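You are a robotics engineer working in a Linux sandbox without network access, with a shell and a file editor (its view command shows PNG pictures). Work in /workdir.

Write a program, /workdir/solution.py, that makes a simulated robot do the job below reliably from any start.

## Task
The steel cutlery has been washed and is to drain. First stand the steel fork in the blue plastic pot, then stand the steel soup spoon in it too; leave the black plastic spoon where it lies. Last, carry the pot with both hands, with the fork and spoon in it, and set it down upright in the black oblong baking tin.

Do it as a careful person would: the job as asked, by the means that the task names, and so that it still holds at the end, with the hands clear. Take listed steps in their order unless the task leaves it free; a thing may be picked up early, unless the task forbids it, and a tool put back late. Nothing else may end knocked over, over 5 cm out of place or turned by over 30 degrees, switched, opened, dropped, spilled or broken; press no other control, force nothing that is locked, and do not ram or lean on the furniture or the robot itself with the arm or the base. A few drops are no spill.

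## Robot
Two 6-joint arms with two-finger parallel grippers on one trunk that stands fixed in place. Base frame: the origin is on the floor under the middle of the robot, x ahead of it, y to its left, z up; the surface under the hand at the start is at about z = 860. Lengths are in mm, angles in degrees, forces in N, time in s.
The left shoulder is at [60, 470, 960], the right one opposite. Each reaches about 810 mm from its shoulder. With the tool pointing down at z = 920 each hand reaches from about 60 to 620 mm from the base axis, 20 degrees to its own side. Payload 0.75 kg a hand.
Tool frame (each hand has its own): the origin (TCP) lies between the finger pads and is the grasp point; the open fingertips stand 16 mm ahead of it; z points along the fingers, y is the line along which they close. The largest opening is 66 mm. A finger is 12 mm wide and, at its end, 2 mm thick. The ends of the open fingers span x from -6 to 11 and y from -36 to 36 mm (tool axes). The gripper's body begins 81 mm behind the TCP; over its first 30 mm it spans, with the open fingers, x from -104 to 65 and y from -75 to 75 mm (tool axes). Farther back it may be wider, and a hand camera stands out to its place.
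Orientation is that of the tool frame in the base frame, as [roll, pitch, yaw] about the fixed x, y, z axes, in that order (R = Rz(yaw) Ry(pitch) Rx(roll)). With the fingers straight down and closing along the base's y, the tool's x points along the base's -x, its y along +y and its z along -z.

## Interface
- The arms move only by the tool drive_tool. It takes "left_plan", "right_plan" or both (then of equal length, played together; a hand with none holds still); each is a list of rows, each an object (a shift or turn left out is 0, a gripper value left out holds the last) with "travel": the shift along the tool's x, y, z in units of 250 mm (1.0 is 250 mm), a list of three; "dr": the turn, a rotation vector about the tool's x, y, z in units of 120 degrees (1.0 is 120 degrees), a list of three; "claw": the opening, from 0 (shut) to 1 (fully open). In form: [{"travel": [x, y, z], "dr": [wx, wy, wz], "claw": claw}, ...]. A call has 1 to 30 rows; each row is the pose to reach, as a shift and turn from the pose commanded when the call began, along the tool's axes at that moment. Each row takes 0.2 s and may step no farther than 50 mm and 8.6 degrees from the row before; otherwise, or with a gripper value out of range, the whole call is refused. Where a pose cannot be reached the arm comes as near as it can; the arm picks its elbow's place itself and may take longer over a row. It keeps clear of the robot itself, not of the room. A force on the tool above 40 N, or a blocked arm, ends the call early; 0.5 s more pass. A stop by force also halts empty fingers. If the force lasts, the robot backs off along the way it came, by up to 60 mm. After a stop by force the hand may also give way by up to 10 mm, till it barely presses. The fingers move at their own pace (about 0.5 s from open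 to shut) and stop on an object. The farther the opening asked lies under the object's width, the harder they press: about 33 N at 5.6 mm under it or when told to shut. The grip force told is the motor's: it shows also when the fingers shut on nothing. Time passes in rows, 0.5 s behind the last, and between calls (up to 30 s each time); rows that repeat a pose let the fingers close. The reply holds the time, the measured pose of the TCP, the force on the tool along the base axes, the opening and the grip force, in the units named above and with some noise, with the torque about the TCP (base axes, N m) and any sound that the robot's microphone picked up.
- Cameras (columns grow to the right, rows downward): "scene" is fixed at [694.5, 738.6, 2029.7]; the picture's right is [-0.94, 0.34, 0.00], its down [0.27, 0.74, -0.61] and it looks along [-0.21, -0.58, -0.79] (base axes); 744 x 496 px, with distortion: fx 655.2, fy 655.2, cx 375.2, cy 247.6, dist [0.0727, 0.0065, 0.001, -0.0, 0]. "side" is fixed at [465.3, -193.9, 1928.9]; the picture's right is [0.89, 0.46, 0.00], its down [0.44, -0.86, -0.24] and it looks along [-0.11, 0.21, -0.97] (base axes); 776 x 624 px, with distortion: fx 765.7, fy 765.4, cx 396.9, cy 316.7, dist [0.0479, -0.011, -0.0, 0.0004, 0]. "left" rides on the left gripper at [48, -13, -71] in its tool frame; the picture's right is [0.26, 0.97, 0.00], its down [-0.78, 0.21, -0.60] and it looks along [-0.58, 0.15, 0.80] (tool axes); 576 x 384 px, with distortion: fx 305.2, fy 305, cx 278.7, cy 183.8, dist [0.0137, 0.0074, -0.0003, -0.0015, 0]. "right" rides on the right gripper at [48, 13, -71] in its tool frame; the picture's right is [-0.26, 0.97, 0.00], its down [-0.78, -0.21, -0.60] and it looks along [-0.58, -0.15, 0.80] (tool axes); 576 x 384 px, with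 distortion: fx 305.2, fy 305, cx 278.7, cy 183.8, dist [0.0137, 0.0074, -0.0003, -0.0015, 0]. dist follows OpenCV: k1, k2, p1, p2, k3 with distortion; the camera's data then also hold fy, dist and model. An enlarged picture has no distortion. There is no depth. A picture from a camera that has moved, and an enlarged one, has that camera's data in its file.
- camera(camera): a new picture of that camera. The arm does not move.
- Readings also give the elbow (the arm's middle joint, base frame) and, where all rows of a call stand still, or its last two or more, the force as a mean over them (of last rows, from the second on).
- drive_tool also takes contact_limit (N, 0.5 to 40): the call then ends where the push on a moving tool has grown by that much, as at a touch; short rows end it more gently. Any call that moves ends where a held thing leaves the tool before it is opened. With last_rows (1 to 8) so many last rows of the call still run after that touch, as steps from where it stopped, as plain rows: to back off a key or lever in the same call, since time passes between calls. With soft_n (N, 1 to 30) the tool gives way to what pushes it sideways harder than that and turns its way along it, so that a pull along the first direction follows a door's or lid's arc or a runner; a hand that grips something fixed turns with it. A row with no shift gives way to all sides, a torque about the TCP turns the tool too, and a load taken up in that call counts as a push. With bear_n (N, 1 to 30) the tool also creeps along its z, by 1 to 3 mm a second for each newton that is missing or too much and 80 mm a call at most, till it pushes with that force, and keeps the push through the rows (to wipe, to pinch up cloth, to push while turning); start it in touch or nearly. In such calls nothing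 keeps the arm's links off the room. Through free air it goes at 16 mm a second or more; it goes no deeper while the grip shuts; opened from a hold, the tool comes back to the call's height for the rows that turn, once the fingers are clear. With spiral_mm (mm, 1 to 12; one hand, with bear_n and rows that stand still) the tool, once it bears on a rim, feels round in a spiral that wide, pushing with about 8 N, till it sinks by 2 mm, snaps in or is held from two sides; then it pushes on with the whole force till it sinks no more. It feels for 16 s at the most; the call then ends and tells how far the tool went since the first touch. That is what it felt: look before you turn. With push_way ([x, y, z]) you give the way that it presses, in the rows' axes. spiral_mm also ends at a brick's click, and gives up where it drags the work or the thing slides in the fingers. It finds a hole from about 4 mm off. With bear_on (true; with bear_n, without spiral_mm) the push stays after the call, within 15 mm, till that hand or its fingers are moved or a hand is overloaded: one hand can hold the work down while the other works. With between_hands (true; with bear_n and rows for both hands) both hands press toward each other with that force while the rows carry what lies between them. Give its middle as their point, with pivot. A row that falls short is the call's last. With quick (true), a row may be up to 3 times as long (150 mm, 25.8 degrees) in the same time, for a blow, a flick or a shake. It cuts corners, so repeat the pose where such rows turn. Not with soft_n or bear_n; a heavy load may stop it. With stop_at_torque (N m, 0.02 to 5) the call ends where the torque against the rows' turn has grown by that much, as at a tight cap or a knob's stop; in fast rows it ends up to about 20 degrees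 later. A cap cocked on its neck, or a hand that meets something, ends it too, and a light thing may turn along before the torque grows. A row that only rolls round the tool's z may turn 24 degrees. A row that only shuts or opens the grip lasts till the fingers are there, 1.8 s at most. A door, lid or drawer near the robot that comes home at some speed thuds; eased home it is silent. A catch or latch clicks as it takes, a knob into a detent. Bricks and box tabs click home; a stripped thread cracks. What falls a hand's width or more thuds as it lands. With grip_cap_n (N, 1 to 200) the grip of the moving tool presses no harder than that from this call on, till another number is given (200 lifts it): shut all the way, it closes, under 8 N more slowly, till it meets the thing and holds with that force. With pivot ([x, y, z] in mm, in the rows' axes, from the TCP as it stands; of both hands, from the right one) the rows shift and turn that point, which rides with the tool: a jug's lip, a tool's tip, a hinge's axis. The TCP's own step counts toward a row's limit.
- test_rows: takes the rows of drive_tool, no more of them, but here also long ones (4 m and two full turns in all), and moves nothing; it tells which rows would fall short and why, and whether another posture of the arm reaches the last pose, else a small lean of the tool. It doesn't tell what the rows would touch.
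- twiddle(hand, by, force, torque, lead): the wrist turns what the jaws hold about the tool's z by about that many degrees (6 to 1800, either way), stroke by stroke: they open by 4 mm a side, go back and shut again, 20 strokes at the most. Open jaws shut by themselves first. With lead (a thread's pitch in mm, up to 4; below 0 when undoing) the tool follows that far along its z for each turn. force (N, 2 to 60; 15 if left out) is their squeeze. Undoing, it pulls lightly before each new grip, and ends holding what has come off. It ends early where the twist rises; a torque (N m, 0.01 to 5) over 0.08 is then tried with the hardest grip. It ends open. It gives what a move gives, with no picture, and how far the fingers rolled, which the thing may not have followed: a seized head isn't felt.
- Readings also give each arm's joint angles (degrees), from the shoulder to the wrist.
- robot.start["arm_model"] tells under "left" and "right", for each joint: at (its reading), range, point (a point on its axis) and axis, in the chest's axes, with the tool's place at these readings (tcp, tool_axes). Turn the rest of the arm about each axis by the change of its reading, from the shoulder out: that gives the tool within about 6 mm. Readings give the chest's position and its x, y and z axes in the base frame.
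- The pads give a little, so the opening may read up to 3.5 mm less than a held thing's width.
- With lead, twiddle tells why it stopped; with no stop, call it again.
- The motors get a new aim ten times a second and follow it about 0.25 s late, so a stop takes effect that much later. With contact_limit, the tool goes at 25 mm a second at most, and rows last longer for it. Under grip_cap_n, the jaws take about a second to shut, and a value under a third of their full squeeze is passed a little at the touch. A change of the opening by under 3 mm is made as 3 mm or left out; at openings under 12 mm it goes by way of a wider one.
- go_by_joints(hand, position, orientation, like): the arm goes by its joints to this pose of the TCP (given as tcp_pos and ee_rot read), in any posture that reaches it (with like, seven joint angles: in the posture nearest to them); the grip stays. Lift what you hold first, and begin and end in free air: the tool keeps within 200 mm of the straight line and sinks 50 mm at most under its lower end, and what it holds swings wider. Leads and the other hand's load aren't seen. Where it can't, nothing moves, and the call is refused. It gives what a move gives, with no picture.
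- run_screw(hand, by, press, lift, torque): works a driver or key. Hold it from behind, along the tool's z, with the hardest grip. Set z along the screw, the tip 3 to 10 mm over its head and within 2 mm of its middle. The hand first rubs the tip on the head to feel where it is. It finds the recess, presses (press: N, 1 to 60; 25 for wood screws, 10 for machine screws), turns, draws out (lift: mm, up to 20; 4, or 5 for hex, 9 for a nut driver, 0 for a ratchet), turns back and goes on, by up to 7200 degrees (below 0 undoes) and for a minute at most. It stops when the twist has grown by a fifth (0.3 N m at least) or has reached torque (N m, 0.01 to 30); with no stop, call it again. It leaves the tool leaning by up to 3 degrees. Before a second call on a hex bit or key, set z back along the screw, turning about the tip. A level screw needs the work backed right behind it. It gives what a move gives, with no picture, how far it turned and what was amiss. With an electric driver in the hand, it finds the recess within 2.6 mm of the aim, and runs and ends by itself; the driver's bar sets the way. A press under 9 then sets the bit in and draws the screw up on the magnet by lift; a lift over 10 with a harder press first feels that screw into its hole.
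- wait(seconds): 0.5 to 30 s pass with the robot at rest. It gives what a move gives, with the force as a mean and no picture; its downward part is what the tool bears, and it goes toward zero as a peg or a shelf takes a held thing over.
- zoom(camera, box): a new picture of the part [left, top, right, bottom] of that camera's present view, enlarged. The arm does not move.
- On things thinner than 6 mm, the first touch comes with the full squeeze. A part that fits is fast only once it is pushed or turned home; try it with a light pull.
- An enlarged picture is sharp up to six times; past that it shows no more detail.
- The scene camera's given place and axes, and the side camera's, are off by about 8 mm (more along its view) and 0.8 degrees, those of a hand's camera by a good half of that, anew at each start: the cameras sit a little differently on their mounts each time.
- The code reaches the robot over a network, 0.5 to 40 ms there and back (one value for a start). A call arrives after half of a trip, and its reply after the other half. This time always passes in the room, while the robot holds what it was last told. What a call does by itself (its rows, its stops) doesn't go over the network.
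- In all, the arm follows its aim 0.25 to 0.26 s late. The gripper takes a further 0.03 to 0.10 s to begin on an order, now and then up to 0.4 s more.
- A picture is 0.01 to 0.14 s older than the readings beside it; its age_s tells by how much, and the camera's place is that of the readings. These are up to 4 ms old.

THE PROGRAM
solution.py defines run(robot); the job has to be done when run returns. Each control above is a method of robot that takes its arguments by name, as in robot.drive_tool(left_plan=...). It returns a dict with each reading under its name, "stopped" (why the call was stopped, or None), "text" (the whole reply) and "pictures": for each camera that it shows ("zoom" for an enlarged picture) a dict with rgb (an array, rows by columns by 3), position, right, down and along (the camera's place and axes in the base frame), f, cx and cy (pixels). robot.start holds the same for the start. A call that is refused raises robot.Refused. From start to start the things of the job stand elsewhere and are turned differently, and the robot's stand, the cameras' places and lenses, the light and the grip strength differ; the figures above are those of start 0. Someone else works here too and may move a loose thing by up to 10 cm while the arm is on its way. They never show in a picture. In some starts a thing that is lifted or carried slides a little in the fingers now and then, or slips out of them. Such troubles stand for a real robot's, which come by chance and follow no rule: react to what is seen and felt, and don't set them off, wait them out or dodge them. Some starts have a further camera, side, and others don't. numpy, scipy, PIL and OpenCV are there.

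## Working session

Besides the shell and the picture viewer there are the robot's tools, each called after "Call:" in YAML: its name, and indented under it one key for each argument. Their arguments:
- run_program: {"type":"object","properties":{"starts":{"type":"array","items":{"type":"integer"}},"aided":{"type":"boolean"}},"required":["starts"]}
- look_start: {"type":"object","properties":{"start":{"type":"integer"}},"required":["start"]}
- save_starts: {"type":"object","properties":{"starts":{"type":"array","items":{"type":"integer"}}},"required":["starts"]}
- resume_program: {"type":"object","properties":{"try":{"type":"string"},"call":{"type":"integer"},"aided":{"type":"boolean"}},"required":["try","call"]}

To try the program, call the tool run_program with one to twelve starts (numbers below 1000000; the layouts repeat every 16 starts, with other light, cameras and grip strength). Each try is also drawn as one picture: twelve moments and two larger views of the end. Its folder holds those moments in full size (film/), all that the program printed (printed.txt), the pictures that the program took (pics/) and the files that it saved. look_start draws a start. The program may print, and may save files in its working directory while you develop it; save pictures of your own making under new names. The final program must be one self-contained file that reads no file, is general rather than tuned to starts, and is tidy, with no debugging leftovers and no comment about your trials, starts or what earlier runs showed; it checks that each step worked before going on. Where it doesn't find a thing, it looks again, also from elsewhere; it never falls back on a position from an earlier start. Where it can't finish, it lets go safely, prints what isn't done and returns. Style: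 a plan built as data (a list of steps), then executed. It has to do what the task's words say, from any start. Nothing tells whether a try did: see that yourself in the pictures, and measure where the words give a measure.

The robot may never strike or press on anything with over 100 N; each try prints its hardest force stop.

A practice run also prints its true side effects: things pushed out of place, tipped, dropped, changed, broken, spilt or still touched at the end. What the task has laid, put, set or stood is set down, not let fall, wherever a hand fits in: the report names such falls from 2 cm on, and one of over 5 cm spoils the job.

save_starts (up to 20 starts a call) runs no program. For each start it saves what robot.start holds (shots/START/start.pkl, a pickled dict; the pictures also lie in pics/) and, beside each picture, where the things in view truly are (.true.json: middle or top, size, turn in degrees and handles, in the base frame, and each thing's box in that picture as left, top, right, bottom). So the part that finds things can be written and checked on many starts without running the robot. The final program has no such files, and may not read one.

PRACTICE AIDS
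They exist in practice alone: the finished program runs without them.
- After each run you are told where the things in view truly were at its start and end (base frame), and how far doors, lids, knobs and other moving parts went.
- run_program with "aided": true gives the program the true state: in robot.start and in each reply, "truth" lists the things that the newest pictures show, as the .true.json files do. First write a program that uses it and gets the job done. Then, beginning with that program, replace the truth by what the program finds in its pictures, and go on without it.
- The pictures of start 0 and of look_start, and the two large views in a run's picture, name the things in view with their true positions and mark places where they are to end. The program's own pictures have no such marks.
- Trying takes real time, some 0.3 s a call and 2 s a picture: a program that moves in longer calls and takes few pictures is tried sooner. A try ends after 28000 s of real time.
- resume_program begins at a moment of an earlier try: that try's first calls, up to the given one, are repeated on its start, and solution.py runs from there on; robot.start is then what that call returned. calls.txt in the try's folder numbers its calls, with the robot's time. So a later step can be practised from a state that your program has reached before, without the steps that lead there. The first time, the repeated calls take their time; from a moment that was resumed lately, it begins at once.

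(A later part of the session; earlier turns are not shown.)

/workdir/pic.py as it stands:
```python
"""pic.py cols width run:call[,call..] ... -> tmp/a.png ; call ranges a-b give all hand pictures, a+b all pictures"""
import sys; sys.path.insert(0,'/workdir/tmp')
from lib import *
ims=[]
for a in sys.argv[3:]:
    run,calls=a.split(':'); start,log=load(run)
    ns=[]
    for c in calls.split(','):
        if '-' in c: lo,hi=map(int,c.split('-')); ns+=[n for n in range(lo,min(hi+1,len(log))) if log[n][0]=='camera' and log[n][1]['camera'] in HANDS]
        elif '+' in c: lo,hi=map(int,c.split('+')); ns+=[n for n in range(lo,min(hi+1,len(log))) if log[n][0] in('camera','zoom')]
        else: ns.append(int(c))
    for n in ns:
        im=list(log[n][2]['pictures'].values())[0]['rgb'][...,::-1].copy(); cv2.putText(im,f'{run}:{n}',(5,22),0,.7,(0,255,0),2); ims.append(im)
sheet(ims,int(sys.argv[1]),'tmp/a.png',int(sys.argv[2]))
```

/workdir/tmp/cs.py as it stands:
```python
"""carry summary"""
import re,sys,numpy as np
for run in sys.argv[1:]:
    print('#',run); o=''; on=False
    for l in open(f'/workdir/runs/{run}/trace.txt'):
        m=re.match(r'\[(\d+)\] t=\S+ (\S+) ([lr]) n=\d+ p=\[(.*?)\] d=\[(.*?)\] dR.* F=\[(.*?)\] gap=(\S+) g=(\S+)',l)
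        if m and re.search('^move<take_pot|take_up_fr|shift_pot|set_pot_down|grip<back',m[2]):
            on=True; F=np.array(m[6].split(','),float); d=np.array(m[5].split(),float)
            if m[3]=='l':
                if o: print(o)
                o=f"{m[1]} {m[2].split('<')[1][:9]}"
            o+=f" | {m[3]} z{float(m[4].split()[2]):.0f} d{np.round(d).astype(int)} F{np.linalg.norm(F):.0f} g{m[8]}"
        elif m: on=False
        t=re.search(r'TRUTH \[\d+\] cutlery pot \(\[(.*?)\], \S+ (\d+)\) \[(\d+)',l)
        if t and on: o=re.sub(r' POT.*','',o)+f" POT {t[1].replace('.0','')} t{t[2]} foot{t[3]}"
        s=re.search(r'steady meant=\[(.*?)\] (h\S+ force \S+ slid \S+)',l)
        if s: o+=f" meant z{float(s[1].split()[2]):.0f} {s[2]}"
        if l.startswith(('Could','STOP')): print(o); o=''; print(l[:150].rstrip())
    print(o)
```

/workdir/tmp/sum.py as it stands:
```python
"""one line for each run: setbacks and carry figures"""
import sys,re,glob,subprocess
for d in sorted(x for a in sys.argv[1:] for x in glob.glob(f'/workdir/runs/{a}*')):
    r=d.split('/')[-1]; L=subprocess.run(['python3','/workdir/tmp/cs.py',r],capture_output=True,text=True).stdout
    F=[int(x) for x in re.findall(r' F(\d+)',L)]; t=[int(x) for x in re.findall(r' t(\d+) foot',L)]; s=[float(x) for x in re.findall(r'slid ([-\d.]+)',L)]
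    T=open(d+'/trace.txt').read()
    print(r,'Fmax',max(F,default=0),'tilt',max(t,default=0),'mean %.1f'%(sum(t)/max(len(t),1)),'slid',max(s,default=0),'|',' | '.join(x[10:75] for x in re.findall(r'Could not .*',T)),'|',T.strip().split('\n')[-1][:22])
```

Call:
run_program:
  starts: [100,101,102,103,104,105,106,107,108,109,110,111]

```text
start 100: the program ran to its end; ended at 290 s after 242 calls; force stops 0; side effects: none; picture: runs/051_start100/film.png
truly, at the start (base frame, mm): fork middle [304.0, 112.0, 863.0], turned -4.0 degrees; cutlery pot middle [356.0, 0.0, 918.0], turned -90.0 degrees; soup spoon middle [311.0, -199.0, 863.0], turned -2.0 degrees; pie tin middle [554.0, -65.0, 877.0], turned -95.0 degrees; salad spoon middle [326.0, 300.0, 863.0], turned -90.0 degrees
truly, at the end (base frame, mm): fork middle [561.0, -42.0, 945.0], turned 162.0 degrees; cutlery pot middle [539.0, -44.0, 922.0], turned -87.0 degrees; soup spoon middle [556.0, -48.0, 948.0], turned -177.0 degrees; pie tin middle [554.0, -65.0, 877.0], turned -95.0 degrees; salad spoon middle [326.0, 300.0, 863.0], turned -90.0 degrees; mug middle [377.0, 607.0, 905.0], turned -100.0 degrees
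truly, parts that move: utensil drawer slides from 0 (shut) to 351 (open) mm: 0 at the start, 0 to 0 on the way, 0 at the end; cutlery drawer slides from 0 (shut) to 351 (open) mm: 0 at the start, 0 to 0 on the way, 0 at the end
[242] The pot stands in the tin with the fork and the spoon in it.

start 101: the program ran to its end; ended at 462 s after 380 calls; force stops 0; side effects: none; picture: runs/051_start101/film.png
truly, at the start (base frame, mm): fork middle [364.0, 225.0, 863.0], turned -12.0 degrees; cutlery pot middle [265.0, 132.0, 918.0], turned -4.0 degrees; soup spoon middle [309.0, -162.0, 863.0], turned 174.0 degrees; pie tin middle [571.0, 24.0, 877.0], turned -86.0 degrees; salad spoon middle [324.0, 400.0, 863.0], turned -90.0 degrees
truly, at the end (base frame, mm): fork middle [566.0, 32.0, 946.0], turned 171.0 degrees; cutlery pot middle [545.0, 28.0, 922.0], turned -7.0 degrees; soup spoon middle [559.0, 37.0, 947.0], turned -144.0 degrees; pie tin middle [571.0, 24.0, 877.0], turned -86.0 degrees; salad spoon middle [324.0, 400.0, 863.0], turned -90.0 degrees
truly, parts that move: cutlery drawer slides from 0 (shut) to 351 (open) mm: 0 at the start, 0 to 0 on the way, 0 at the end; utensil drawer slides from 0 (shut) to 351 (open) mm: 0 at the start, 0 to 0 on the way, 0 at the end
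[31] STOP time: 44.7 | left_tcp_pos: [299.3, 250.5, 950.3] | left_ee_rot: [-179.7, 40.0, 156.5] | left_contact_force: [0.5, 2.4, 0.8] | left_wrist_torque: [-0.2, 0.04, -0.07] | left_finger_gap: 0.0 | left_gripper_force: 26.0 | left_joi
[31] Could not pick up the fork: stopped in row 8 (left hand): the held thing left the tool; the commanded pose is now the measured one.
[32] Could not stand the fork in the pot: the fork is not in the hand.
[127] STOP time: 171.6 | left_tcp_pos: [119.5, 332.0, 1075.0] | left_ee_rot: [179.9, 0.0, 113.3] | left_contact_force: [1.8, -0.1, 1.3] | left_wrist_torque: [0.22, 0.06, -0.01] | left_finger_gap: 65.9 | left_gripper_force: 0.2 | left_jo
[127] Could not pick up the spoon: stopped in row 8 (right hand): the held thing left the tool; the commanded pose is now the measured one.
[128] Could not stand the spoon in the pot: the spoon is not in the hand.
[166] STOP time: 223.1 | left_tcp_pos: [119.3, 331.6, 1075.1] | left_ee_rot: [179.9, 0.1, 113.2] | left_contact_force: [0.7, -0.6, 0.6] | left_wrist_torque: [-0.01, 0.0, 0.0] | left_finger_gap: 65.9 | left_gripper_force: 0.1 | left_join
[166] Could not stand the spoon in the pot: stopped in row 5 (right hand): the held thing left the tool; the commanded pose is now the measured one.
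[167] Could not stand the spoon in the pot: the spoon is not in the hand.
[380] The pot stands in the tin with the fork and the spoon in it.

start 102: the program ran to its end; ended at 324 s after 264 calls; force stops 0; side effects: none; picture: runs/051_start102/film.png
truly, at the start (base frame, mm): fork middle [258.0, 180.0, 863.0], turned 86.0 degrees; cutlery pot middle [387.0, 50.0, 918.0], turned -90.0 degrees; soup spoon middle [361.0, -145.0, 863.0], turned 75.0 degrees; pie tin middle [575.0, -36.0, 877.0], turned 88.0 degrees; salad spoon middle [357.0, 350.0, 863.0], turned -90.0 degrees
truly, at the end (base frame, mm): fork middle [560.0, -29.0, 947.0], turned 167.0 degrees; cutlery pot middle [538.0, -35.0, 922.0], turned -93.0 degrees; soup spoon middle [551.0, -18.0, 945.0], turned -142.0 degrees; pie tin middle [575.0, -36.0, 877.0], turned 88.0 degrees; salad spoon middle [357.0, 350.0, 863.0], turned -90.0 degrees
[264] The pot stands in the tin with the fork and the spoon in it.

start 103: the program ran to its end; ended at 329 s after 262 calls; force stops 0; side effects: none; picture: runs/051_start103/film.png
truly, at the start (base frame, mm): fork middle [281.0, 168.0, 863.0], turned -171.0 degrees; cutlery pot middle [353.0, 50.0, 918.0], turned -90.0 degrees; soup spoon middle [319.0, -172.0, 863.0], turned -15.0 degrees; pie tin middle [596.0, 170.0, 877.0], turned -67.0 degrees; salad spoon middle [323.0, 350.0, 863.0], turned -90.0 degrees
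truly, at the end (base frame, mm): fork middle [570.0, 122.0, 945.0], turned 149.0 degrees; cutlery pot middle [550.0, 127.0, 922.0], turned -104.0 degrees; soup spoon middle [564.0, 110.0, 948.0], turned 164.0 degrees; pie tin middle [596.0, 170.0, 877.0], turned -67.0 degrees; salad spoon middle [323.0, 350.0, 863.0], turned -90.0 degrees
truly, parts that move: cutlery drawer slides from 0 (shut) to 351 (open) mm: 0 at the start, 0 to 0 on the way, 0 at the end; utensil drawer slides from 0 (shut) to 351 (open) mm: 0 at the start, 0 to 0 on the way, 0 at the end
[171] Could not lift the pot: it has slid between the fingers.
[262] The pot stands in the tin with the fork and the spoon in it.

start 104: the program ran to its end; ended at 450 s after 346 calls; force stops 0; side effects: none; picture: runs/051_start104/film.png
truly, at the start (base frame, mm): fork middle [279.0, 193.0, 863.0], turned 173.0 degrees; cutlery pot middle [388.0, 50.0, 918.0], turned -90.0 degrees; soup spoon middle [350.0, -149.0, 863.0], turned 88.0 degrees; pie tin middle [597.0, 175.0, 877.0], turned -88.0 degrees; salad spoon middle [358.0, 350.0, 863.0], turned -90.0 degrees
truly, at the end (base frame, mm): fork middle [559.0, 87.0, 947.0], turned 151.0 degrees; cutlery pot middle [540.0, 89.0, 922.0], turned -107.0 degrees; soup spoon middle [552.0, 106.0, 947.0], turned -150.0 degrees; pie tin middle [597.0, 175.0, 877.0], turned -88.0 degrees; salad spoon middle [358.0, 350.0, 863.0], turned -90.0 degrees
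truly, parts that move: utensil drawer slides from 0 (shut) to 351 (open) mm: 0 at the start, 0 to 0 on the way, 0 at the end; cutlery drawer slides from 0 (shut) to 351 (open) mm: 0 at the start, 0 to 0 on the way, 0 at the end
[126] Could not stand the spoon in the pot: the pot is not under the hand.
[156] Could not stand the spoon in the pot: this grip on the spoon will not do.
[346] The pot stands in the tin with the fork and the spoon in it.

start 105: the program ran to its end; ended at 327 s after 260 calls; force stops 0; side effects: none; picture: runs/051_start105/film.png
truly, at the start (base frame, mm): fork middle [294.0, 180.0, 863.0], turned -90.0 degrees; cutlery pot middle [387.0, 103.0, 918.0], turned 108.0 degrees; soup spoon middle [369.0, -168.0, 863.0], turned -95.0 degrees; pie tin middle [594.0, 80.0, 877.0], turned -90.0 degrees; salad spoon middle [324.0, 350.0, 863.0], turned -90.0 degrees; drinking bottle cap middle [600.0, 510.0, 1077.0], turned -90.0 degrees
truly, at the end (base frame, mm): fork middle [577.0, 70.0, 946.0], turned 173.0 degrees; cutlery pot middle [556.0, 63.0, 922.0], turned 107.0 degrees; soup spoon middle [568.0, 77.0, 946.0], turned -142.0 degrees; pie tin middle [594.0, 80.0, 877.0], turned -90.0 degrees; salad spoon middle [324.0, 350.0, 863.0], turned -90.0 degrees
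[260] The pot stands in the tin with the fork and the spoon in it.

start 106: the program ran to its end; ended at 548 s after 419 calls; force stops 0; side effects: none; picture: runs/051_start106/film.png
truly, at the start (base frame, mm): fork middle [303.0, 180.0, 863.0], turned -90.0 degrees; cutlery pot middle [386.0, 129.0, 918.0], turned -17.0 degrees; soup spoon middle [427.0, -106.0, 863.0], turned 92.0 degrees; pie tin middle [605.0, 119.0, 877.0], turned -90.0 degrees; salad spoon middle [333.0, 350.0, 863.0], turned -90.0 degrees; drinking bottle cap middle [600.0, 510.0, 1077.0], turned -90.0 degrees
truly, at the end (base frame, mm): fork middle [565.0, 73.0, 946.0], turned -171.0 degrees; cutlery pot middle [547.0, 59.0, 922.0], turned -15.0 degrees; soup spoon middle [565.0, 64.0, 947.0], turned -145.0 degrees; pie tin middle [605.0, 119.0, 877.0], turned -90.0 degrees; salad spoon middle [333.0, 350.0, 863.0], turned -90.0 degrees
[24] Could not pick up the fork: the fork is no longer under the hand.
[118] STOP time: 153.9 | left_tcp_pos: [118.5, 331.5, 1075.4] | left_ee_rot: [-179.9, 0.1, 112.8] | left_contact_force: [-0.3, -0.4, 1.0] | left_wrist_torque: [0.28, 0.05, -0.03] | left_finger_gap: 65.9 | left_gripper_force: 0.0 | left_
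[118] Could not pick up the spoon: stopped in row 8 (right hand): the held thing left the tool; the commanded pose is now the measured one.
[119] Could not stand the spoon in the pot: the spoon is not in the hand.
[154] STOP time: 202.9 | left_tcp_pos: [118.5, 331.1, 1075.4] | left_ee_rot: [-179.8, 0.3, 112.8] | left_contact_force: [0.8, 0.2, 0.1] | left_wrist_torque: [-0.01, 0.04, -0.06] | left_finger_gap: 65.9 | left_gripper_force: 0.0 | left_j
[154] Could not pick up the spoon: stopped in row 8 (right hand): the held thing left the tool; the commanded pose is now the measured one.
[155] Could not stand the spoon in the pot: the spoon is not in the hand.
[221] Could not stand the spoon in the pot: this grip on the spoon will not do.
[419] The pot stands in the tin with the fork and the spoon in it.

start 107: the program ran to its end; ended at 750 s after 573 calls; force stops 0; side effects: none; picture: runs/051_start107/film.png
truly, at the start (base frame, mm): fork middle [288.0, 234.0, 863.0], turned -28.0 degrees; cutlery pot middle [275.0, 99.0, 918.0], turned 23.0 degrees; soup spoon middle [320.0, -155.0, 863.0], turned 169.0 degrees; pie tin middle [636.0, 95.0, 877.0], turned -88.0 degrees; salad spoon middle [352.0, 400.0, 863.0], turned -90.0 degrees
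truly, at the end (base frame, mm): fork middle [598.0, 36.0, 948.0], turned 166.0 degrees; cutlery pot middle [580.0, 33.0, 922.0], turned 25.0 degrees; soup spoon middle [595.0, 40.0, 947.0], turned -152.0 degrees; pie tin middle [636.0, 95.0, 877.0], turned -88.0 degrees; salad spoon middle [352.0, 400.0, 863.0], turned -90.0 degrees
truly, parts that move: cutlery drawer slides from 0 (shut) to 351 (open) mm: 0 at the start, 0 to 0 on the way, 0 at the end; utensil drawer slides from 0 (shut) to 351 (open) mm: 0 at the start, 0 to 0 on the way, 0 at the end
[38] Could not stand the fork in the pot: the fork has swung in the fingers.
[68] Could not stand the fork in the pot: this grip on the fork will not do.
[105] Could not stand the fork in the pot: the fork has swung in the fingers.
[106] STOP time: 147.5 | left_tcp_pos: [392.6, 193.4, 1060.0] | left_ee_rot: [179.9, 10.4, 98.1] | left_contact_force: [-4.1, 0.8, -2.7] | left_mean force: [0.81, -1.64, -7.48] | left_wrist_torque: [-0.05, -0.3, 0.04] | left_finger_gap:
[106] Could not stand the fork in the pot: stopped in row 1 (left hand): the held thing left the tool; the commanded pose is now the measured one.
[107] Could not stand the fork in the pot: the fork is not in the hand.
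[146] Could not stand the fork in the pot: the fork has swung in the fingers.
[177] Could not stand the fork in the pot: this grip on the fork will not do.
[216] Could not stand the fork in the pot: the fork has swung in the fingers.
[246] Could not stand the fork in the pot: this grip on the fork will not do.
[275] STOP time: 384.4 | left_tcp_pos: [365.7, 154.3, 941.6] | left_ee_rot: [179.7, 30.1, 99.5] | left_contact_force: [-1.7, 0.4, -0.6] | left_wrist_torque: [0.04, -0.15, 0.02] | left_finger_gap: 0.0 | left_gripper_force: 16.4 | left_jo
[275] Could not pick up the fork: stopped in row 7 (left hand): the held thing left the tool; the commanded pose is now the measured one.
[276] Could not stand the fork in the pot: the fork is not in the hand.
[305] STOP time: 424.1 | left_tcp_pos: [362.8, 161.7, 939.3] | left_ee_rot: [179.8, 30.1, 100.6] | left_contact_force: [-0.9, 0.1, -0.1] | left_wrist_torque: [-0.02, -0.25, 0.06] | left_finger_gap: 0.0 | left_gripper_force: 16.4 | left_
[305] Could not pick up the fork: stopped in row 7 (left hand): the held thing left the tool; the commanded pose is now the measured one.
[306] Could not stand the fork in the pot: the fork is not in the hand.
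[573] The pot stands in the tin with the fork and the spoon in it.

start 108: the program ran to its end; ended at 336 s after 282 calls; force stops 0; side effects: none; picture: runs/051_start108/film.png
truly, at the start (base frame, mm): fork middle [294.0, 230.0, 863.0], turned -90.0 degrees; cutlery pot middle [381.0, 177.0, 918.0], turned -123.0 degrees; soup spoon middle [271.0, -64.0, 863.0], turned -112.0 degrees; pie tin middle [632.0, 204.0, 877.0], turned -82.0 degrees; salad spoon middle [324.0, 400.0, 863.0], turned -90.0 degrees; drinking bottle cap middle [600.0, 560.0, 1077.0], turned -90.0 degrees; drinking bottle middle [600.0, 560.0, 977.0], turned -90.0 degrees
truly, at the end (base frame, mm): fork middle [610.0, 106.0, 948.0], turned 154.0 degrees; cutlery pot middle [588.0, 114.0, 922.0], turned -138.0 degrees; soup spoon middle [602.0, 100.0, 947.0], turned 154.0 degrees; pie tin middle [632.0, 204.0, 877.0], turned -82.0 degrees; salad spoon middle [324.0, 400.0, 863.0], turned -90.0 degrees
[18] Could not pick up the fork: the fork is no longer under the hand.
[200] Could not lift the pot: it has slid between the fingers.
[282] The pot stands in the tin with the fork and the spoon in it.

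start 109: the program ran to its end; ended at 355 s after 267 calls; force stops 0; side effects: none; picture: runs/051_start109/film.png
truly, at the start (base frame, mm): fork middle [290.0, 156.0, 863.0], turned 10.0 degrees; cutlery pot middle [353.0, 50.0, 918.0], turned -90.0 degrees; soup spoon middle [291.0, -184.0, 863.0], turned -104.0 degrees; pie tin middle [603.0, 39.0, 877.0], turned 86.0 degrees; salad spoon middle [323.0, 350.0, 863.0], turned -90.0 degrees
truly, at the end (base frame, mm): fork middle [585.0, 55.0, 947.0], turned -179.0 degrees; cutlery pot middle [566.0, 44.0, 922.0], turned -91.0 degrees; soup spoon middle [573.0, 64.0, 947.0], turned -137.0 degrees; pie tin middle [603.0, 39.0, 877.0], turned 86.0 degrees; salad spoon middle [323.0, 350.0, 863.0], turned -90.0 degrees
truly, parts that move: utensil drawer slides from 0 (shut) to 351 (open) mm: 0 at the start, 0 to 0 on the way, 0 at the end; cutlery drawer slides from 0 (shut) to 351 (open) mm: 0 at the start, 0 to 0 on the way, 0 at the end
[172] Could not lift the pot: it has slid between the fingers.
[267] The pot stands in the tin with the fork and the spoon in it.

start 110: the program ran to its end; ended at 368 s after 312 calls; force stops 0; side effects: none; picture: runs/051_start110/film.png
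truly, at the start (base frame, mm): fork middle [263.0, 169.0, 863.0], turned -154.0 degrees; cutlery pot middle [366.0, 50.0, 918.0], turned -90.0 degrees; soup spoon middle [313.0, -117.0, 863.0], turned 67.0 degrees; pie tin middle [588.0, 65.0, 877.0], turned 104.0 degrees; salad spoon middle [336.0, 350.0, 863.0], turned -90.0 degrees; drinking bottle cap middle [600.0, 510.0, 1077.0], turned -90.0 degrees
truly, at the end (base frame, mm): fork middle [591.0, 65.0, 945.0], turned 166.0 degrees; cutlery pot middle [570.0, 62.0, 922.0], turned -84.0 degrees; soup spoon middle [587.0, 64.0, 948.0], turned -156.0 degrees; pie tin middle [588.0, 65.0, 877.0], turned 104.0 degrees; salad spoon middle [336.0, 350.0, 863.0], turned -90.0 degrees; mug middle [377.0, 657.0, 905.0], turned -100.0 degrees
[108] STOP time: 133.7 | left_tcp_pos: [119.1, 331.4, 1074.2] | left_ee_rot: [-179.7, 0.1, 113.2] | left_contact_force: [-0.6, 0.1, 0.3] | left_wrist_torque: [0.09, -0.09, 0.03] | left_finger_gap: 66.0 | left_gripper_force: 0.1 | left_j
[108] Could not pick up the spoon: stopped in row 8 (right hand): the held thing left the tool; the commanded pose is now the measured one.
[109] Could not stand the spoon in the pot: the spoon is not in the hand.
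[312] The pot stands in the tin with the fork and the spoon in it.

start 111: the program ran to its end; ended at 411 s after 316 calls; force stops 0; side effects: none; picture: runs/051_start111/film.png
truly, at the start (base frame, mm): fork middle [289.0, 191.0, 863.0], turned -169.0 degrees; cutlery pot middle [386.0, -48.0, 918.0], turned -153.0 degrees; soup spoon middle [244.0, 46.0, 863.0], turned 77.0 degrees; pie tin middle [611.0, -80.0, 877.0], turned -95.0 degrees; salad spoon middle [347.0, 350.0, 863.0], turned -90.0 degrees
truly, at the end (base frame, mm): fork middle [583.0, -78.0, 946.0], turned 137.0 degrees; cutlery pot middle [575.0, -57.0, 922.0], turned -156.0 degrees; soup spoon middle [591.0, -67.0, 946.0], turned 132.0 degrees; pie tin middle [611.0, -80.0, 877.0], turned -95.0 degrees; salad spoon middle [347.0, 350.0, 863.0], turned -90.0 degrees
truly, parts that move: cutlery drawer slides from 0 (shut) to 351 (open) mm: 0 at the start, 0 to 0 on the way, 0 at the end; utensil drawer slides from 0 (shut) to 351 (open) mm: 0 at the start, 0 to 0 on the way, 0 at the end
[16] Could not pick up the fork: the fork is no longer under the hand.
[123] STOP time: 167.8 | left_tcp_pos: [233.4, 1.0, 933.5] | left_ee_rot: [179.7, 0.1, -107.8] | left_contact_force: [-0.2, -1.5, 1.6] | left_wrist_torque: [0.22, -0.07, 0.03] | left_finger_gap: 0.0 | left_gripper_force: 20.6 | left_joi
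[123] Could not pick up the spoon: stopped in row 6 (left hand): the held thing left the tool; the commanded pose is now the measured one.
[124] Could not stand the spoon in the pot: the spoon is not in the hand.
[316] The pot stands in the tin with the fork and the spoon in it.
```

```bash
cd /workdir; python3 tmp/sum.py 051
```

```text
051_start100 Fmax 28 tilt 0 mean 0.0 slid 0.0 |  | The pot stands in the 
051_start101 Fmax 30 tilt 0 mean 0.0 slid 0.0 | pick up the fork: stopped in row 8 (left hand): the held thing le | stand the fork in the pot: the fork is not in the hand. | pick up the spoon: stopped in row 8 (right hand): the held thing  | stand the spoon in the pot: the spoon is not in the hand. | stand the spoon in the pot: stopped in row 5 (right hand): the he | stand the spoon in the pot: the spoon is not in the hand. | The pot stands in the 
051_start102 Fmax 29 tilt 0 mean 0.0 slid 0.0 |  | The pot stands in the 
051_start103 Fmax 31 tilt 0 mean 0.0 slid 7.6 | lift the pot: it has slid between the fingers. | The pot stands in the 
051_start104 Fmax 27 tilt 0 mean 0.0 slid 0.0 | stand the spoon in the pot: the pot is not under the hand. | stand the spoon in the pot: this grip on the spoon will not do. | The pot stands in the 
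051_start105 Fmax 31 tilt 0 mean 0.0 slid 0.0 |  | The pot stands in the 
051_start106 Fmax 26 tilt 0 mean 0.0 slid 0.0 | pick up the fork: the fork is no longer under the hand. | pick up the spoon: stopped in row 8 (right hand): the held thing  | stand the spoon in the pot: the spoon is not in the hand. | pick up the spoon: stopped in row 8 (right hand): the held thing  | stand the spoon in the pot: the spoon is not in the hand. | stand the spoon in the pot: this grip on the spoon will not do. | The pot stands in the 
051_start107 Fmax 30 tilt 0 mean 0.0 slid 0.0 | stand the fork in the pot: the fork has swung in the fingers. | stand the fork in the pot: this grip on the fork will not do. | stand the fork in the pot: the fork has swung in the fingers. | stand the fork in the pot: stopped in row 1 (left hand): the held | stand the fork in the pot: the fork is not in the hand. | stand the fork in the pot: the fork has swung in the fingers. | stand the fork in the pot: this grip on the fork will not do. | stand the fork in the pot: the fork has swung in the fingers. | stand the fork in the pot: this grip on the fork will not do. | pick up the fork: stopped in row 7 (left hand): the held thing le | stand the fork in the pot: the fork is not in the hand. | pick up the fork: stopped in row 7 (left hand): the held thing le | stand the fork in the pot: the fork is not in the hand. | The pot stands in the 
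051_start108 Fmax 31 tilt 0 mean 0.0 slid 7.5 | pick up the fork: the fork is no longer under the hand. | lift the pot: it has slid between the fingers. | The pot stands in the 
051_start109 Fmax 26 tilt 0 mean 0.0 slid 6.4 | lift the pot: it has slid between the fingers. | The pot stands in the 
051_start110 Fmax 27 tilt 0 mean 0.0 slid 0.0 | pick up the spoon: stopped in row 8 (right hand): the held thing  | stand the spoon in the pot: the spoon is not in the hand. | The pot stands in the 
051_start111 Fmax 29 tilt 0 mean 0.0 slid 0.0 | pick up the fork: the fork is no longer under the hand. | pick up the spoon: stopped in row 6 (left hand): the held thing l | stand the spoon in the pot: the spoon is not in the hand. | The pot stands in the 
```

View /workdir/runs/051_start107/film.png

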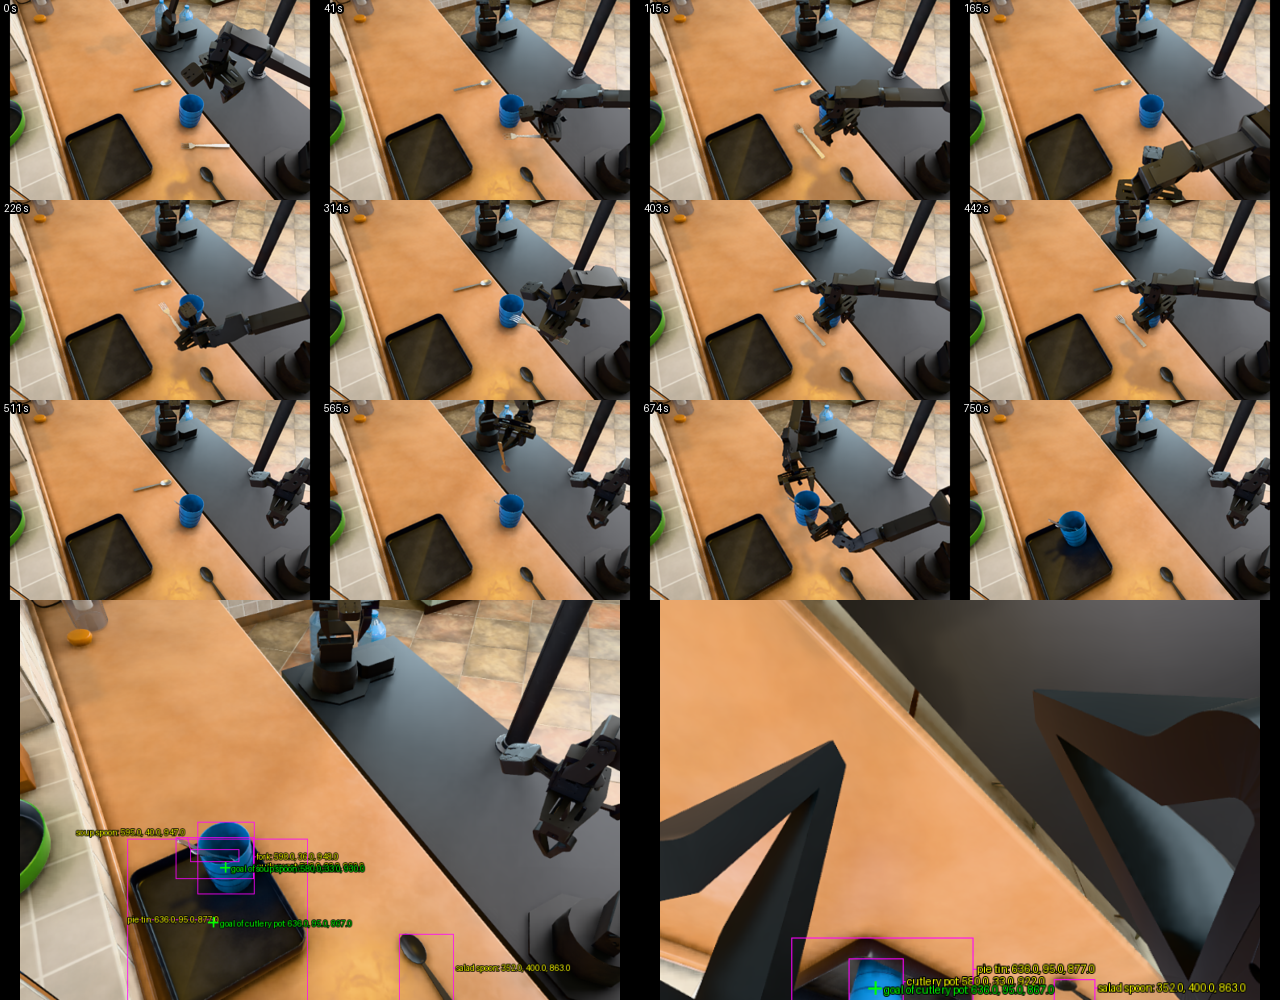

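```bash
cd /workdir && grep -E "^==|Could not|choose_grasp|grip<pick_up|^\[[0-9]+\] t=\S+ move<pick_up|grip<stand|rise<stand" runs/051_start107/trace.txt | cut -c1-210 | head -90; for r in runs/051_*; do echo $r $(grep -o "grip<pick_up.*" $r/trace.txt | grep -o "gap=.*" | tr '\n' ';'); done
```

```text
== pick up the fork
   [7] choose_grasp  [] -> Grasp(left s42 a10)
   [9] choose_grasp  [] -> Grasp(left s42 a10)
[18] t=27.8 move<pick_up l n=5 p=[240.3 247.1 886.2] d=[0.5 0.  0.6] dR=[-0.2 -0.1 -0.4] F=[0.0, -0.8, 7.2] gap=27.0 g=0.1
[29] t=39.3 grip<pick_up l n=7 p=[240.7 247.3 878.5] d=[ 0.9  0.2 -0. ] dR=[-0.  -0.1  0. ] F=[2.4, -1.9, 10.5] gap=11.8 g=20.7
[30] t=41.4 move<pick_up l n=8 p=[239.7 247.6 948.1] d=[-0.1  0.5 -0.4] dR=[-0.   0.1  0.1] F=[-0.9, -2.1, -8.7] gap=11.8 g=21.4
== stand the fork in the pot
[31] t=43.3 grip<stand_in_pot l n=7 p=[240.  247.2 948.8] d=[0.2 0.1 0.3] dR=[-0.2  0.1  0.1] F=[1.4, -2.3, -9.2] gap=11.8 g=21.1
[32] t=45.3 move<rise<stand_in_pot l n=7 p=[ 240.1  247.6 1059.9] d=[ 0.3  0.5 -0.1] dR=[-0.1  0.   0.2] F=[0.7, -1.8, -8.5] gap=11.8 g=21.1
Could not stand the fork in the pot: the fork has swung in the fingers.
== stand the fork in the pot
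[39] t=59.9 grip<stand_in_pot l n=7 p=[ 284.6   76.5 1128.6] d=[-0.8 -1.2 -0.9] dR=[-0.3  0.6 -0.3] F=[1.1, 11.5, -2.9] gap=11.8 g=21.2
[40] t=61.0 move<rise<stand_in_pot l n=3 p=[ 284.3   78.  1133.7] d=[-1.1  0.3 -1.4] dR=[-0.1  0.5  0.1] F=[1.0, -0.9, -6.5] gap=11.8 g=21.2
Could not stand the fork in the pot: this grip on the fork will not do.
== pick up the fork
   [74] choose_grasp  [] -> Grasp(left s42 a10)
   [76] choose_grasp  [] -> Grasp(left s42 a10)
[85] t=123.8 move<pick_up l n=5 p=[393.5 194.1 889.5] d=[ 0.2 -0.1 -0.2] dR=[-0.2 -0.1 -0. ] F=[1.9, -1.1, 6.8] gap=27.0 g=0.1
[101] t=139.9 grip<pick_up l n=7 p=[393.  193.9 878. ] d=[-0.3 -0.3  0.5] dR=[-0.2 -0.3  0. ] F=[3.3, 0.5, 7.9] gap=12.2 g=21.0
[102] t=142.0 move<pick_up l n=8 p=[392.2 193.6 946.4] d=[-1.1 -0.6 -1.1] dR=[-0.2 -0.2 -0.2] F=[-0.2, -1.0, -8.9] gap=12.2 g=20.9
== stand the fork in the pot
[103] t=143.9 grip<stand_in_pot l n=7 p=[392.6 193.5 947.2] d=[-0.7 -0.7 -0.3] dR=[-0.2 -0.3 -0.2] F=[-0.2, -0.5, -8.6] gap=12.2 g=21.5
[104] t=145.9 move<rise<stand_in_pot l n=7 p=[ 392.8  193.7 1059.4] d=[-0.5 -0.5 -0.6] dR=[-0.2 -0.2 -0.3] F=[-0.5, -1.4, -8.3] gap=14.4 g=0.5
Could not stand the fork in the pot: the fork has swung in the fingers.
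== stand the fork in the pot
[106] t=147.5 grip<stand_in_pot l n=7 p=[ 392.6  193.4 1060. ] d=[-0.1  0.   0.4] dR=[-0.1 -0.  -0. ] F=[-4.1, 0.8, -2.7] gap=0.0 g=17.0
Could not stand the fork in the pot: stopped in row 1 (left hand): the held thing left the tool; the commanded pose is now the measured one.
== stand the fork in the pot
[107] t=149.4 grip<stand_in_pot l n=7 p=[ 392.7  193.4 1060. ] d=[-0.   0.   0.4] dR=[-0.1 -0.  -0. ] F=[-3.9, 1.5, -2.4] gap=0.0 g=16.4
Could not stand the fork in the pot: the fork is not in the hand.
== pick up the fork
   [113] choose_grasp  [] -> Grasp(left s42 a10)
   [115] choose_grasp  [] -> Grasp(left s42 a10)
[124] t=172.0 move<pick_up l n=4 p=[475.2 386.8 883.5] d=[ 1.  -0.   0.7] dR=[ 0.1 -0.2  0. ] F=[16.8, -1.8, -1.9] gap=26.6 g=0.1
[135] t=183.5 grip<pick_up l n=7 p=[474.2 386.2 876.1] d=[ 0.  -0.6 -0.7] dR=[-0.1 -0.1  0. ] F=[-2.7, 0.5, 4.5] gap=11.8 g=20.8
[136] t=185.6 move<pick_up l n=8 p=[474.6 386.4 946. ] d=[ 0.4 -0.4 -0.8] dR=[ 0.1 -0.1 -0.2] F=[0.6, -0.1, -9.2] gap=11.8 g=21.1
== stand the fork in the pot
[137] t=187.6 grip<stand_in_pot l n=7 p=[475.1 386.1 946.8] d=[ 0.9 -0.7 -0. ] dR=[ 0.1 -0.2 -0.2] F=[2.1, -0.6, -8.2] gap=11.8 g=21.5
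[138] t=189.5 move<rise<stand_in_pot l n=7 p=[ 474.   386.2 1059.2] d=[-0.2 -0.6 -0.8] dR=[-0.  -0.2 -0.5] F=[-16.3, 1.3, -8.8] gap=11.8 g=21.5
Could not stand the fork in the pot: the fork has swung in the fingers.
== stand the fork in the pot
[147] t=205.4 grip<stand_in_pot l n=7 p=[ 292.2   83.1 1148.9] d=[-0.   0.5 -1. ] dR=[-0.3  0.4 -0.1] F=[2.6, -12.4, -0.1] gap=11.8 g=20.9
[148] t=206.5 move<rise<stand_in_pot l n=3 p=[ 292.    82.6 1152.7] d=[-0.2 -0.  -1.3] dR=[-0.2  0.5 -0.1] F=[1.8, -0.3, -7.6] gap=11.8 g=21.2
Could not stand the fork in the pot: this grip on the fork will not do.
== pick up the fork
   [183] choose_grasp  [] -> Grasp(left s35 a10)
   [185] choose_grasp  [] -> Grasp(left s35 a10)
[194] t=270.0 move<pick_up l n=5 p=[360.3 178.1 887.4] d=[ 0.6 -0.2  0.6] dR=[ 0.1 -0.2  0. ] F=[2.6, -0.2, 6.1] gap=26.6 g=0.2
[206] t=282.6 grip<pick_up l n=7 p=[359.2 177.4 878.2] d=[-0.5 -0.9 -0.7] dR=[ 0.1 -0.1 -0. ] F=[1.7, -0.4, 6.9] gap=12.2 g=20.9
[207] t=284.7 move<pick_up l n=8 p=[359.2 177.7 947.7] d=[-0.5 -0.6 -1.2] dR=[ 0.2 -0.1 -0.2] F=[0.5, 0.0, -9.4] gap=12.2 g=20.7
== stand the fork in the pot
[208] t=286.6 grip<stand_in_pot l n=7 p=[359.4 177.4 948.6] d=[-0.3 -0.9 -0.3] dR=[ 0.2 -0.2 -0.2] F=[1.0, -0.5, -8.8] gap=12.2 g=20.9
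[209] t=288.6 move<rise<stand_in_pot l n=7 p=[ 358.5  177.8 1059.7] d=[-1.2 -0.5 -0.3] dR=[ 0.2 -0.1 -0.1] F=[0.8, 0.1, -7.9] gap=12.2 g=20.8
Could not stand the fork in the pot: the fork has swung in the fingers.
== stand the fork in the pot
[217] t=304.7 grip<stand_in_pot l n=7 p=[ 282.    81.5 1072.7] d=[ 0.1  0.5 -1.3] dR=[-0.1  0.5 -0.1] F=[0.8, -0.4, 3.9] gap=12.2 g=21.1
[218] t=306.3 move<rise<stand_in_pot l n=5 p=[ 281.7   81.3 1129.8] d=[-0.2  0.3 -1.4] dR=[-0.1  0.6 -0.1] F=[2.0, -0.8, -7.8] gap=12.2 g=21.2
Could not stand the fork in the pot: this grip on the fork will not do.
== pick up the fork
   [252] choose_grasp  [] -> Grasp(left s35 a30)
   [254] choose_grasp  [] -> Grasp(left s35 a30)
[263] t=370.5 move<pick_up l n=6 p=[366.1 155.8 885.5] d=[0.8 0.2 0.6] dR=[ 0.1 -0.4 -0.2] F=[3.0, -0.1, 6.3] gap=27.0 g=0.1
[274] t=382.1 grip<pick_up l n=7 p=[365.  154.7 879.1] d=[-0.3 -0.9 -0.4] dR=[-0.2 -0.1 -0.1] F=[-2.3, 1.1, 6.0] gap=12.2 g=20.9
[275] t=384.4 move<pick_up l n=8 p=[365.7 154.3 941.6] d=[ 0.1 -0.1 -0.2] dR=[-0.   0.   0.1] F=[-1.7, 0.4, -0.6] gap=0.0 g=16.4
Could not pick up the fork: stopped in row 7 (left hand): the held thing left the tool; the commanded pose is now the measured one.
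== stand the fork in the pot
[276] t=386.3 grip<stand_in_pot l n=7 p=[365.7 154.3 941.6] d=[ 0.1 -0.1 -0.2] dR=[-0.1  0.1  0. ] F=[-0.2, 0.1, -0.1] gap=0.0 g=16.5
Could not stand the fork in the pot: the fork is not in the hand.
== pick up the fork
   [282] choose_grasp  [] -> Grasp(left s35 a30)
   [284] choose_grasp  [] -> Grasp(left s35 a30)
[293] t=410.2 move<pick_up l n=6 p=[363.6 161.  886.5] d=[ 0.9 -0.3  0.8] dR=[ 0.  -0.3 -0.2] F=[2.5, -0.9, 5.3] gap=26.6 g=0.0
[304] t=421.8 grip<pick_up l n=7 p=[363.2 161.9 879.3] d=[ 0.5  0.6 -1.2] dR=[ 0.  -0.2 -0. ] F=[1.8, 0.3, 6.4] gap=12.2 g=21.4
[305] t=424.1 move<pick_up l n=8 p=[362.8 161.7 939.3] d=[-0.1 -0.2 -0. ] dR=[-0.   0.   0.1] F=[-0.9, 0.1, -0.1] gap=0.0 g=16.4
Could not pick up the fork: stopped in row 7 (left hand): the held thing left the tool; the commanded pose is now the measured one.
== stand the fork in the pot
[306] t=426.0 grip<stand_in_pot l n=7 p=[362.8 161.7 939.3] d=[-0.1 -0.2 -0. ] dR=[-0.   0.   0.1] F=[-0.9, 0.4, 0.6] gap=0.0 g=16.1
Could not stand the fork in the pot: the fork is not in the hand.
== pick up the fork
   [312] choose_grasp  [] -> Grasp(left s42 a30)
   [314] choose_grasp  [] -> Grasp(left s42 a30)
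[323] t=449.6 move<pick_up l n=6 p=[364.3 158.1 885.6] d=[1.1 0.2 0.4] dR=[ 0.1 -0.2 -0. ] F=[2.1, -0.3, 7.4] gap=27.0 g=0.0
[335] t=462.0 grip<pick_up l n=7 p=[363.6 158.4 879.7] d=[ 0.4  0.5 -0.1] dR=[ 0.  -0.3 -0. ] F=[1.5, 0.8, 7.5] gap=11.8 g=20.5
[336] t=464.2 move<pick_up l n=8 p=[363.9 157.6 948.9] d=[ 0.7 -0.3 -0.9] dR=[ 0.1 -0.2  0.1] F=[1.5, -1.4, -9.9] gap=11.8 g=20.7
== stand the fork in the pot
[337] t=466.1 grip<stand_in_pot l n=7 p=[363.7 157.3 949.9] d=[ 0.5 -0.6  0.1] dR=[ 0.1 -0.3  0. ] F=[1.9, -0.7, -8.3] gap=11.8 g=20.7
[338] t=468.0 move<rise<stand_in_pot l n=7 p=[ 363.   157.5 1058.7] d=[-0.2 -0.4 -1.3] dR=[ 0.1 -0.3 -0.1] F=[0.6, -1.4, -8.5] gap=11.8 g=21.4
[363] t=500.5 grip<stand_in_pot l n=7 p=[ 295.8   79.5 1008.9] d=[ 1.1 -0.2  0.1] dR=[ 0.  -0.1 -0. ] F=[-0.1, -0.8, 4.9] gap=35.7 g=0.1
== pick up the spoon
   [377] choose_grasp  [] -> Grasp(right s42 a0)
runs/051_start100 gap=11.8 g=29.0;gap=11.5 g=29.1;
runs/051_start101 gap=12.6 g=32.9;gap=12.4 g=33.1;gap=11.5 g=32.8;gap=11.1 g=32.6;gap=11.8 g=33.3;
runs/051_start102 gap=11.7 g=28.4;gap=10.7 g=27.7;
runs/051_start103 gap=12.7 g=25.1;gap=11.6 g=25.2;
runs/051_start104 gap=11.8 g=29.2;gap=11.4 g=29.3;gap=11.4 g=29.5;
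runs/051_start105 gap=11.7 g=32.4;gap=11.4 g=33.2;
runs/051_start106 gap=11.8 g=32.9;gap=11.5 g=32.9;gap=11.5 g=33.2;gap=11.5 g=33.1;gap=11.5 g=33.2;
runs/051_start107 gap=11.8 g=20.7;gap=12.2 g=21.0;gap=11.8 g=20.8;gap=12.2 g=20.9;gap=12.2 g=20.9;gap=12.2 g=21.4;gap=11.8 g=20.5;gap=11.8 g=21.0;
runs/051_start108 gap=11.8 g=29.7;gap=11.8 g=29.7;
runs/051_start109 gap=11.4 g=31.6;gap=11.6 g=30.9;
runs/051_start110 gap=11.5 g=33.1;gap=11.0 g=33.2;gap=11.0 g=32.7;
runs/051_start111 gap=11.7 g=25.8;gap=11.3 g=25.2;gap=11.7 g=26.3;
```

```bash
cd /workdir && python3 pic.py 3 520 051_start107:33,38,105,139,146,210,216,339-345; sed -n '/^\[30\]/,/^\[41\]/p' runs/051_start107/trace.txt | cut -c1-200;  sed -n '/^\[138\]/,/^\[147\]/p' runs/051_start107/trace.txt | cut -c1-200
```

```text
[30] t=41.4 move<pick_up l n=8 p=[239.7 247.6 948.1] d=[-0.1  0.5 -0.4] dR=[-0.   0.1  0.1] F=[-0.9, -2.1, -8.7] gap=11.8 g=21.4
== stand the fork in the pot
[31] t=43.3 grip<stand_in_pot l n=7 p=[240.  247.2 948.8] d=[0.2 0.1 0.3] dR=[-0.2  0.1  0.1] F=[1.4, -2.3, -9.2] gap=11.8 g=21.1
[32] t=45.3 move<rise<stand_in_pot l n=7 p=[ 240.1  247.6 1059.9] d=[ 0.3  0.5 -0.1] dR=[-0.1  0.   0.2] F=[0.7, -1.8, -8.5] gap=11.8 g=21.1
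   [33] pot_lookout  [] -> <[ 278.7  166.8 1202.3] h1 t112.1>
[34] t=52.6 travel<stand_in_pot l n=30 p=[ 280.6  171.9 1192.3] d=[  1.9   5.1 -10. ] dR=[-4.7  2.8  2.7] F=[0.5, 10.1, -8.1] gap=11.8 g=21.1
[35] t=54.2 travel<stand_in_pot l n=5 p=[ 278.3  166.5 1201. ] d=[-0.4 -0.3 -1.3] dR=[-0.2  0.3  0.1] F=[1.3, 8.1, -4.9] gap=11.8 g=20.7
   [36] best_of pot_near 0.30/1.00 0.30/1.00 0.29/1.00 [] -> <[262.   72.4 862.4] h-0 t2.7>
   [36] pot_mismatch  [] -> 0.00
[37] t=57.2 move<settle<stand_in_pot l n=8 p=[ 285.2   78.4 1127.8] d=[-0.2  0.7 -1.7] dR=[-0.1  0.6 -0.2] F=[-0.3, 13.8, -4.0] gap=11.8 g=21.2
Could not stand the fork in the pot: the fork has swung in the fingers.
== stand the fork in the pot
[39] t=59.9 grip<stand_in_pot l n=7 p=[ 284.6   76.5 1128.6] d=[-0.8 -1.2 -0.9] dR=[-0.3  0.6 -0.3] F=[1.1, 11.5, -2.9] gap=11.8 g=21.2
[40] t=61.0 move<rise<stand_in_pot l n=3 p=[ 284.3   78.  1133.7] d=[-1.1  0.3 -1.4] dR=[-0.1  0.5  0.1] F=[1.0, -0.9, -6.5] gap=11.8 g=21.2
[41] t=67.5 travel<park<survey l n=30 p=[ 310.7  339.2 1129.9] d=[ 0.7 -0.8 -0.1] dR=[ 0.  -0.1  0.1] F=[-9.6, 3.9, -10.3] gap=11.0 g=20.8
[138] t=189.5 move<rise<stand_in_pot l n=7 p=[ 474.   386.2 1059.2] d=[-0.2 -0.6 -0.8] dR=[-0.  -0.2 -0.5] F=[-16.3, 1.3, -8.8] gap=11.8 g=21.5
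   [139] pot_lookout  [] -> <[ 289.9  107.2 1158.6] h-2 t124.1>
[140] t=196.9 travel<stand_in_pot l n=30 p=[ 292.9  109.5 1155.4] d=[ 3.   2.3 -3.2] dR=[0.1 1.1 0.7] F=[3.2, -16.0, 6.2] gap=11.8 g=20.5
[141] t=198.0 travel<stand_in_pot l n=3 p=[ 288.7  106.5 1157.6] d=[-1.2 -0.7 -1. ] dR=[-0.3  0.4 -0.1] F=[2.9, -15.3, 5.3] gap=11.8 g=20.8
   [142] best_of pot_near 0.24/1.00 0.24/1.00 0.24/1.00 [] -> <[267.   78.4 864.1] h0 t0.1>
   [142] pot_mismatch  [] -> 0.00
[143] t=200.6 move<settle<stand_in_pot l n=6 p=[ 293.5   77.  1142.6] d=[-0.6 -0.7 -1.7] dR=[-0.1  0.7 -0.1] F=[1.4, 0.1, 3.3] gap=11.8 g=20.7
   [144] pot_by_rim  [] -> <[262.5  83.3 863.7] h0 t0.0>
   [144] pot_mismatch  [] -> 0.00
[145] t=202.8 move<settle<stand_in_pot l n=4 p=[ 292.3   82.9 1148.9] d=[ 0.1  0.3 -1. ] dR=[-0.3  0.4  0. ] F=[2.2, -14.0, 0.6] gap=11.8 g=20.9
Could not stand the fork in the pot: the fork has swung in the fingers.
== stand the fork in the pot
[147] t=205.4 grip<stand_in_pot l n=7 p=[ 292.2   83.1 1148.9] d=[-0.   0.5 -1. ] dR=[-0.3  0.4 -0.1] F=[2.6, -12.4, -0.1] gap=11.8 g=20.9
```

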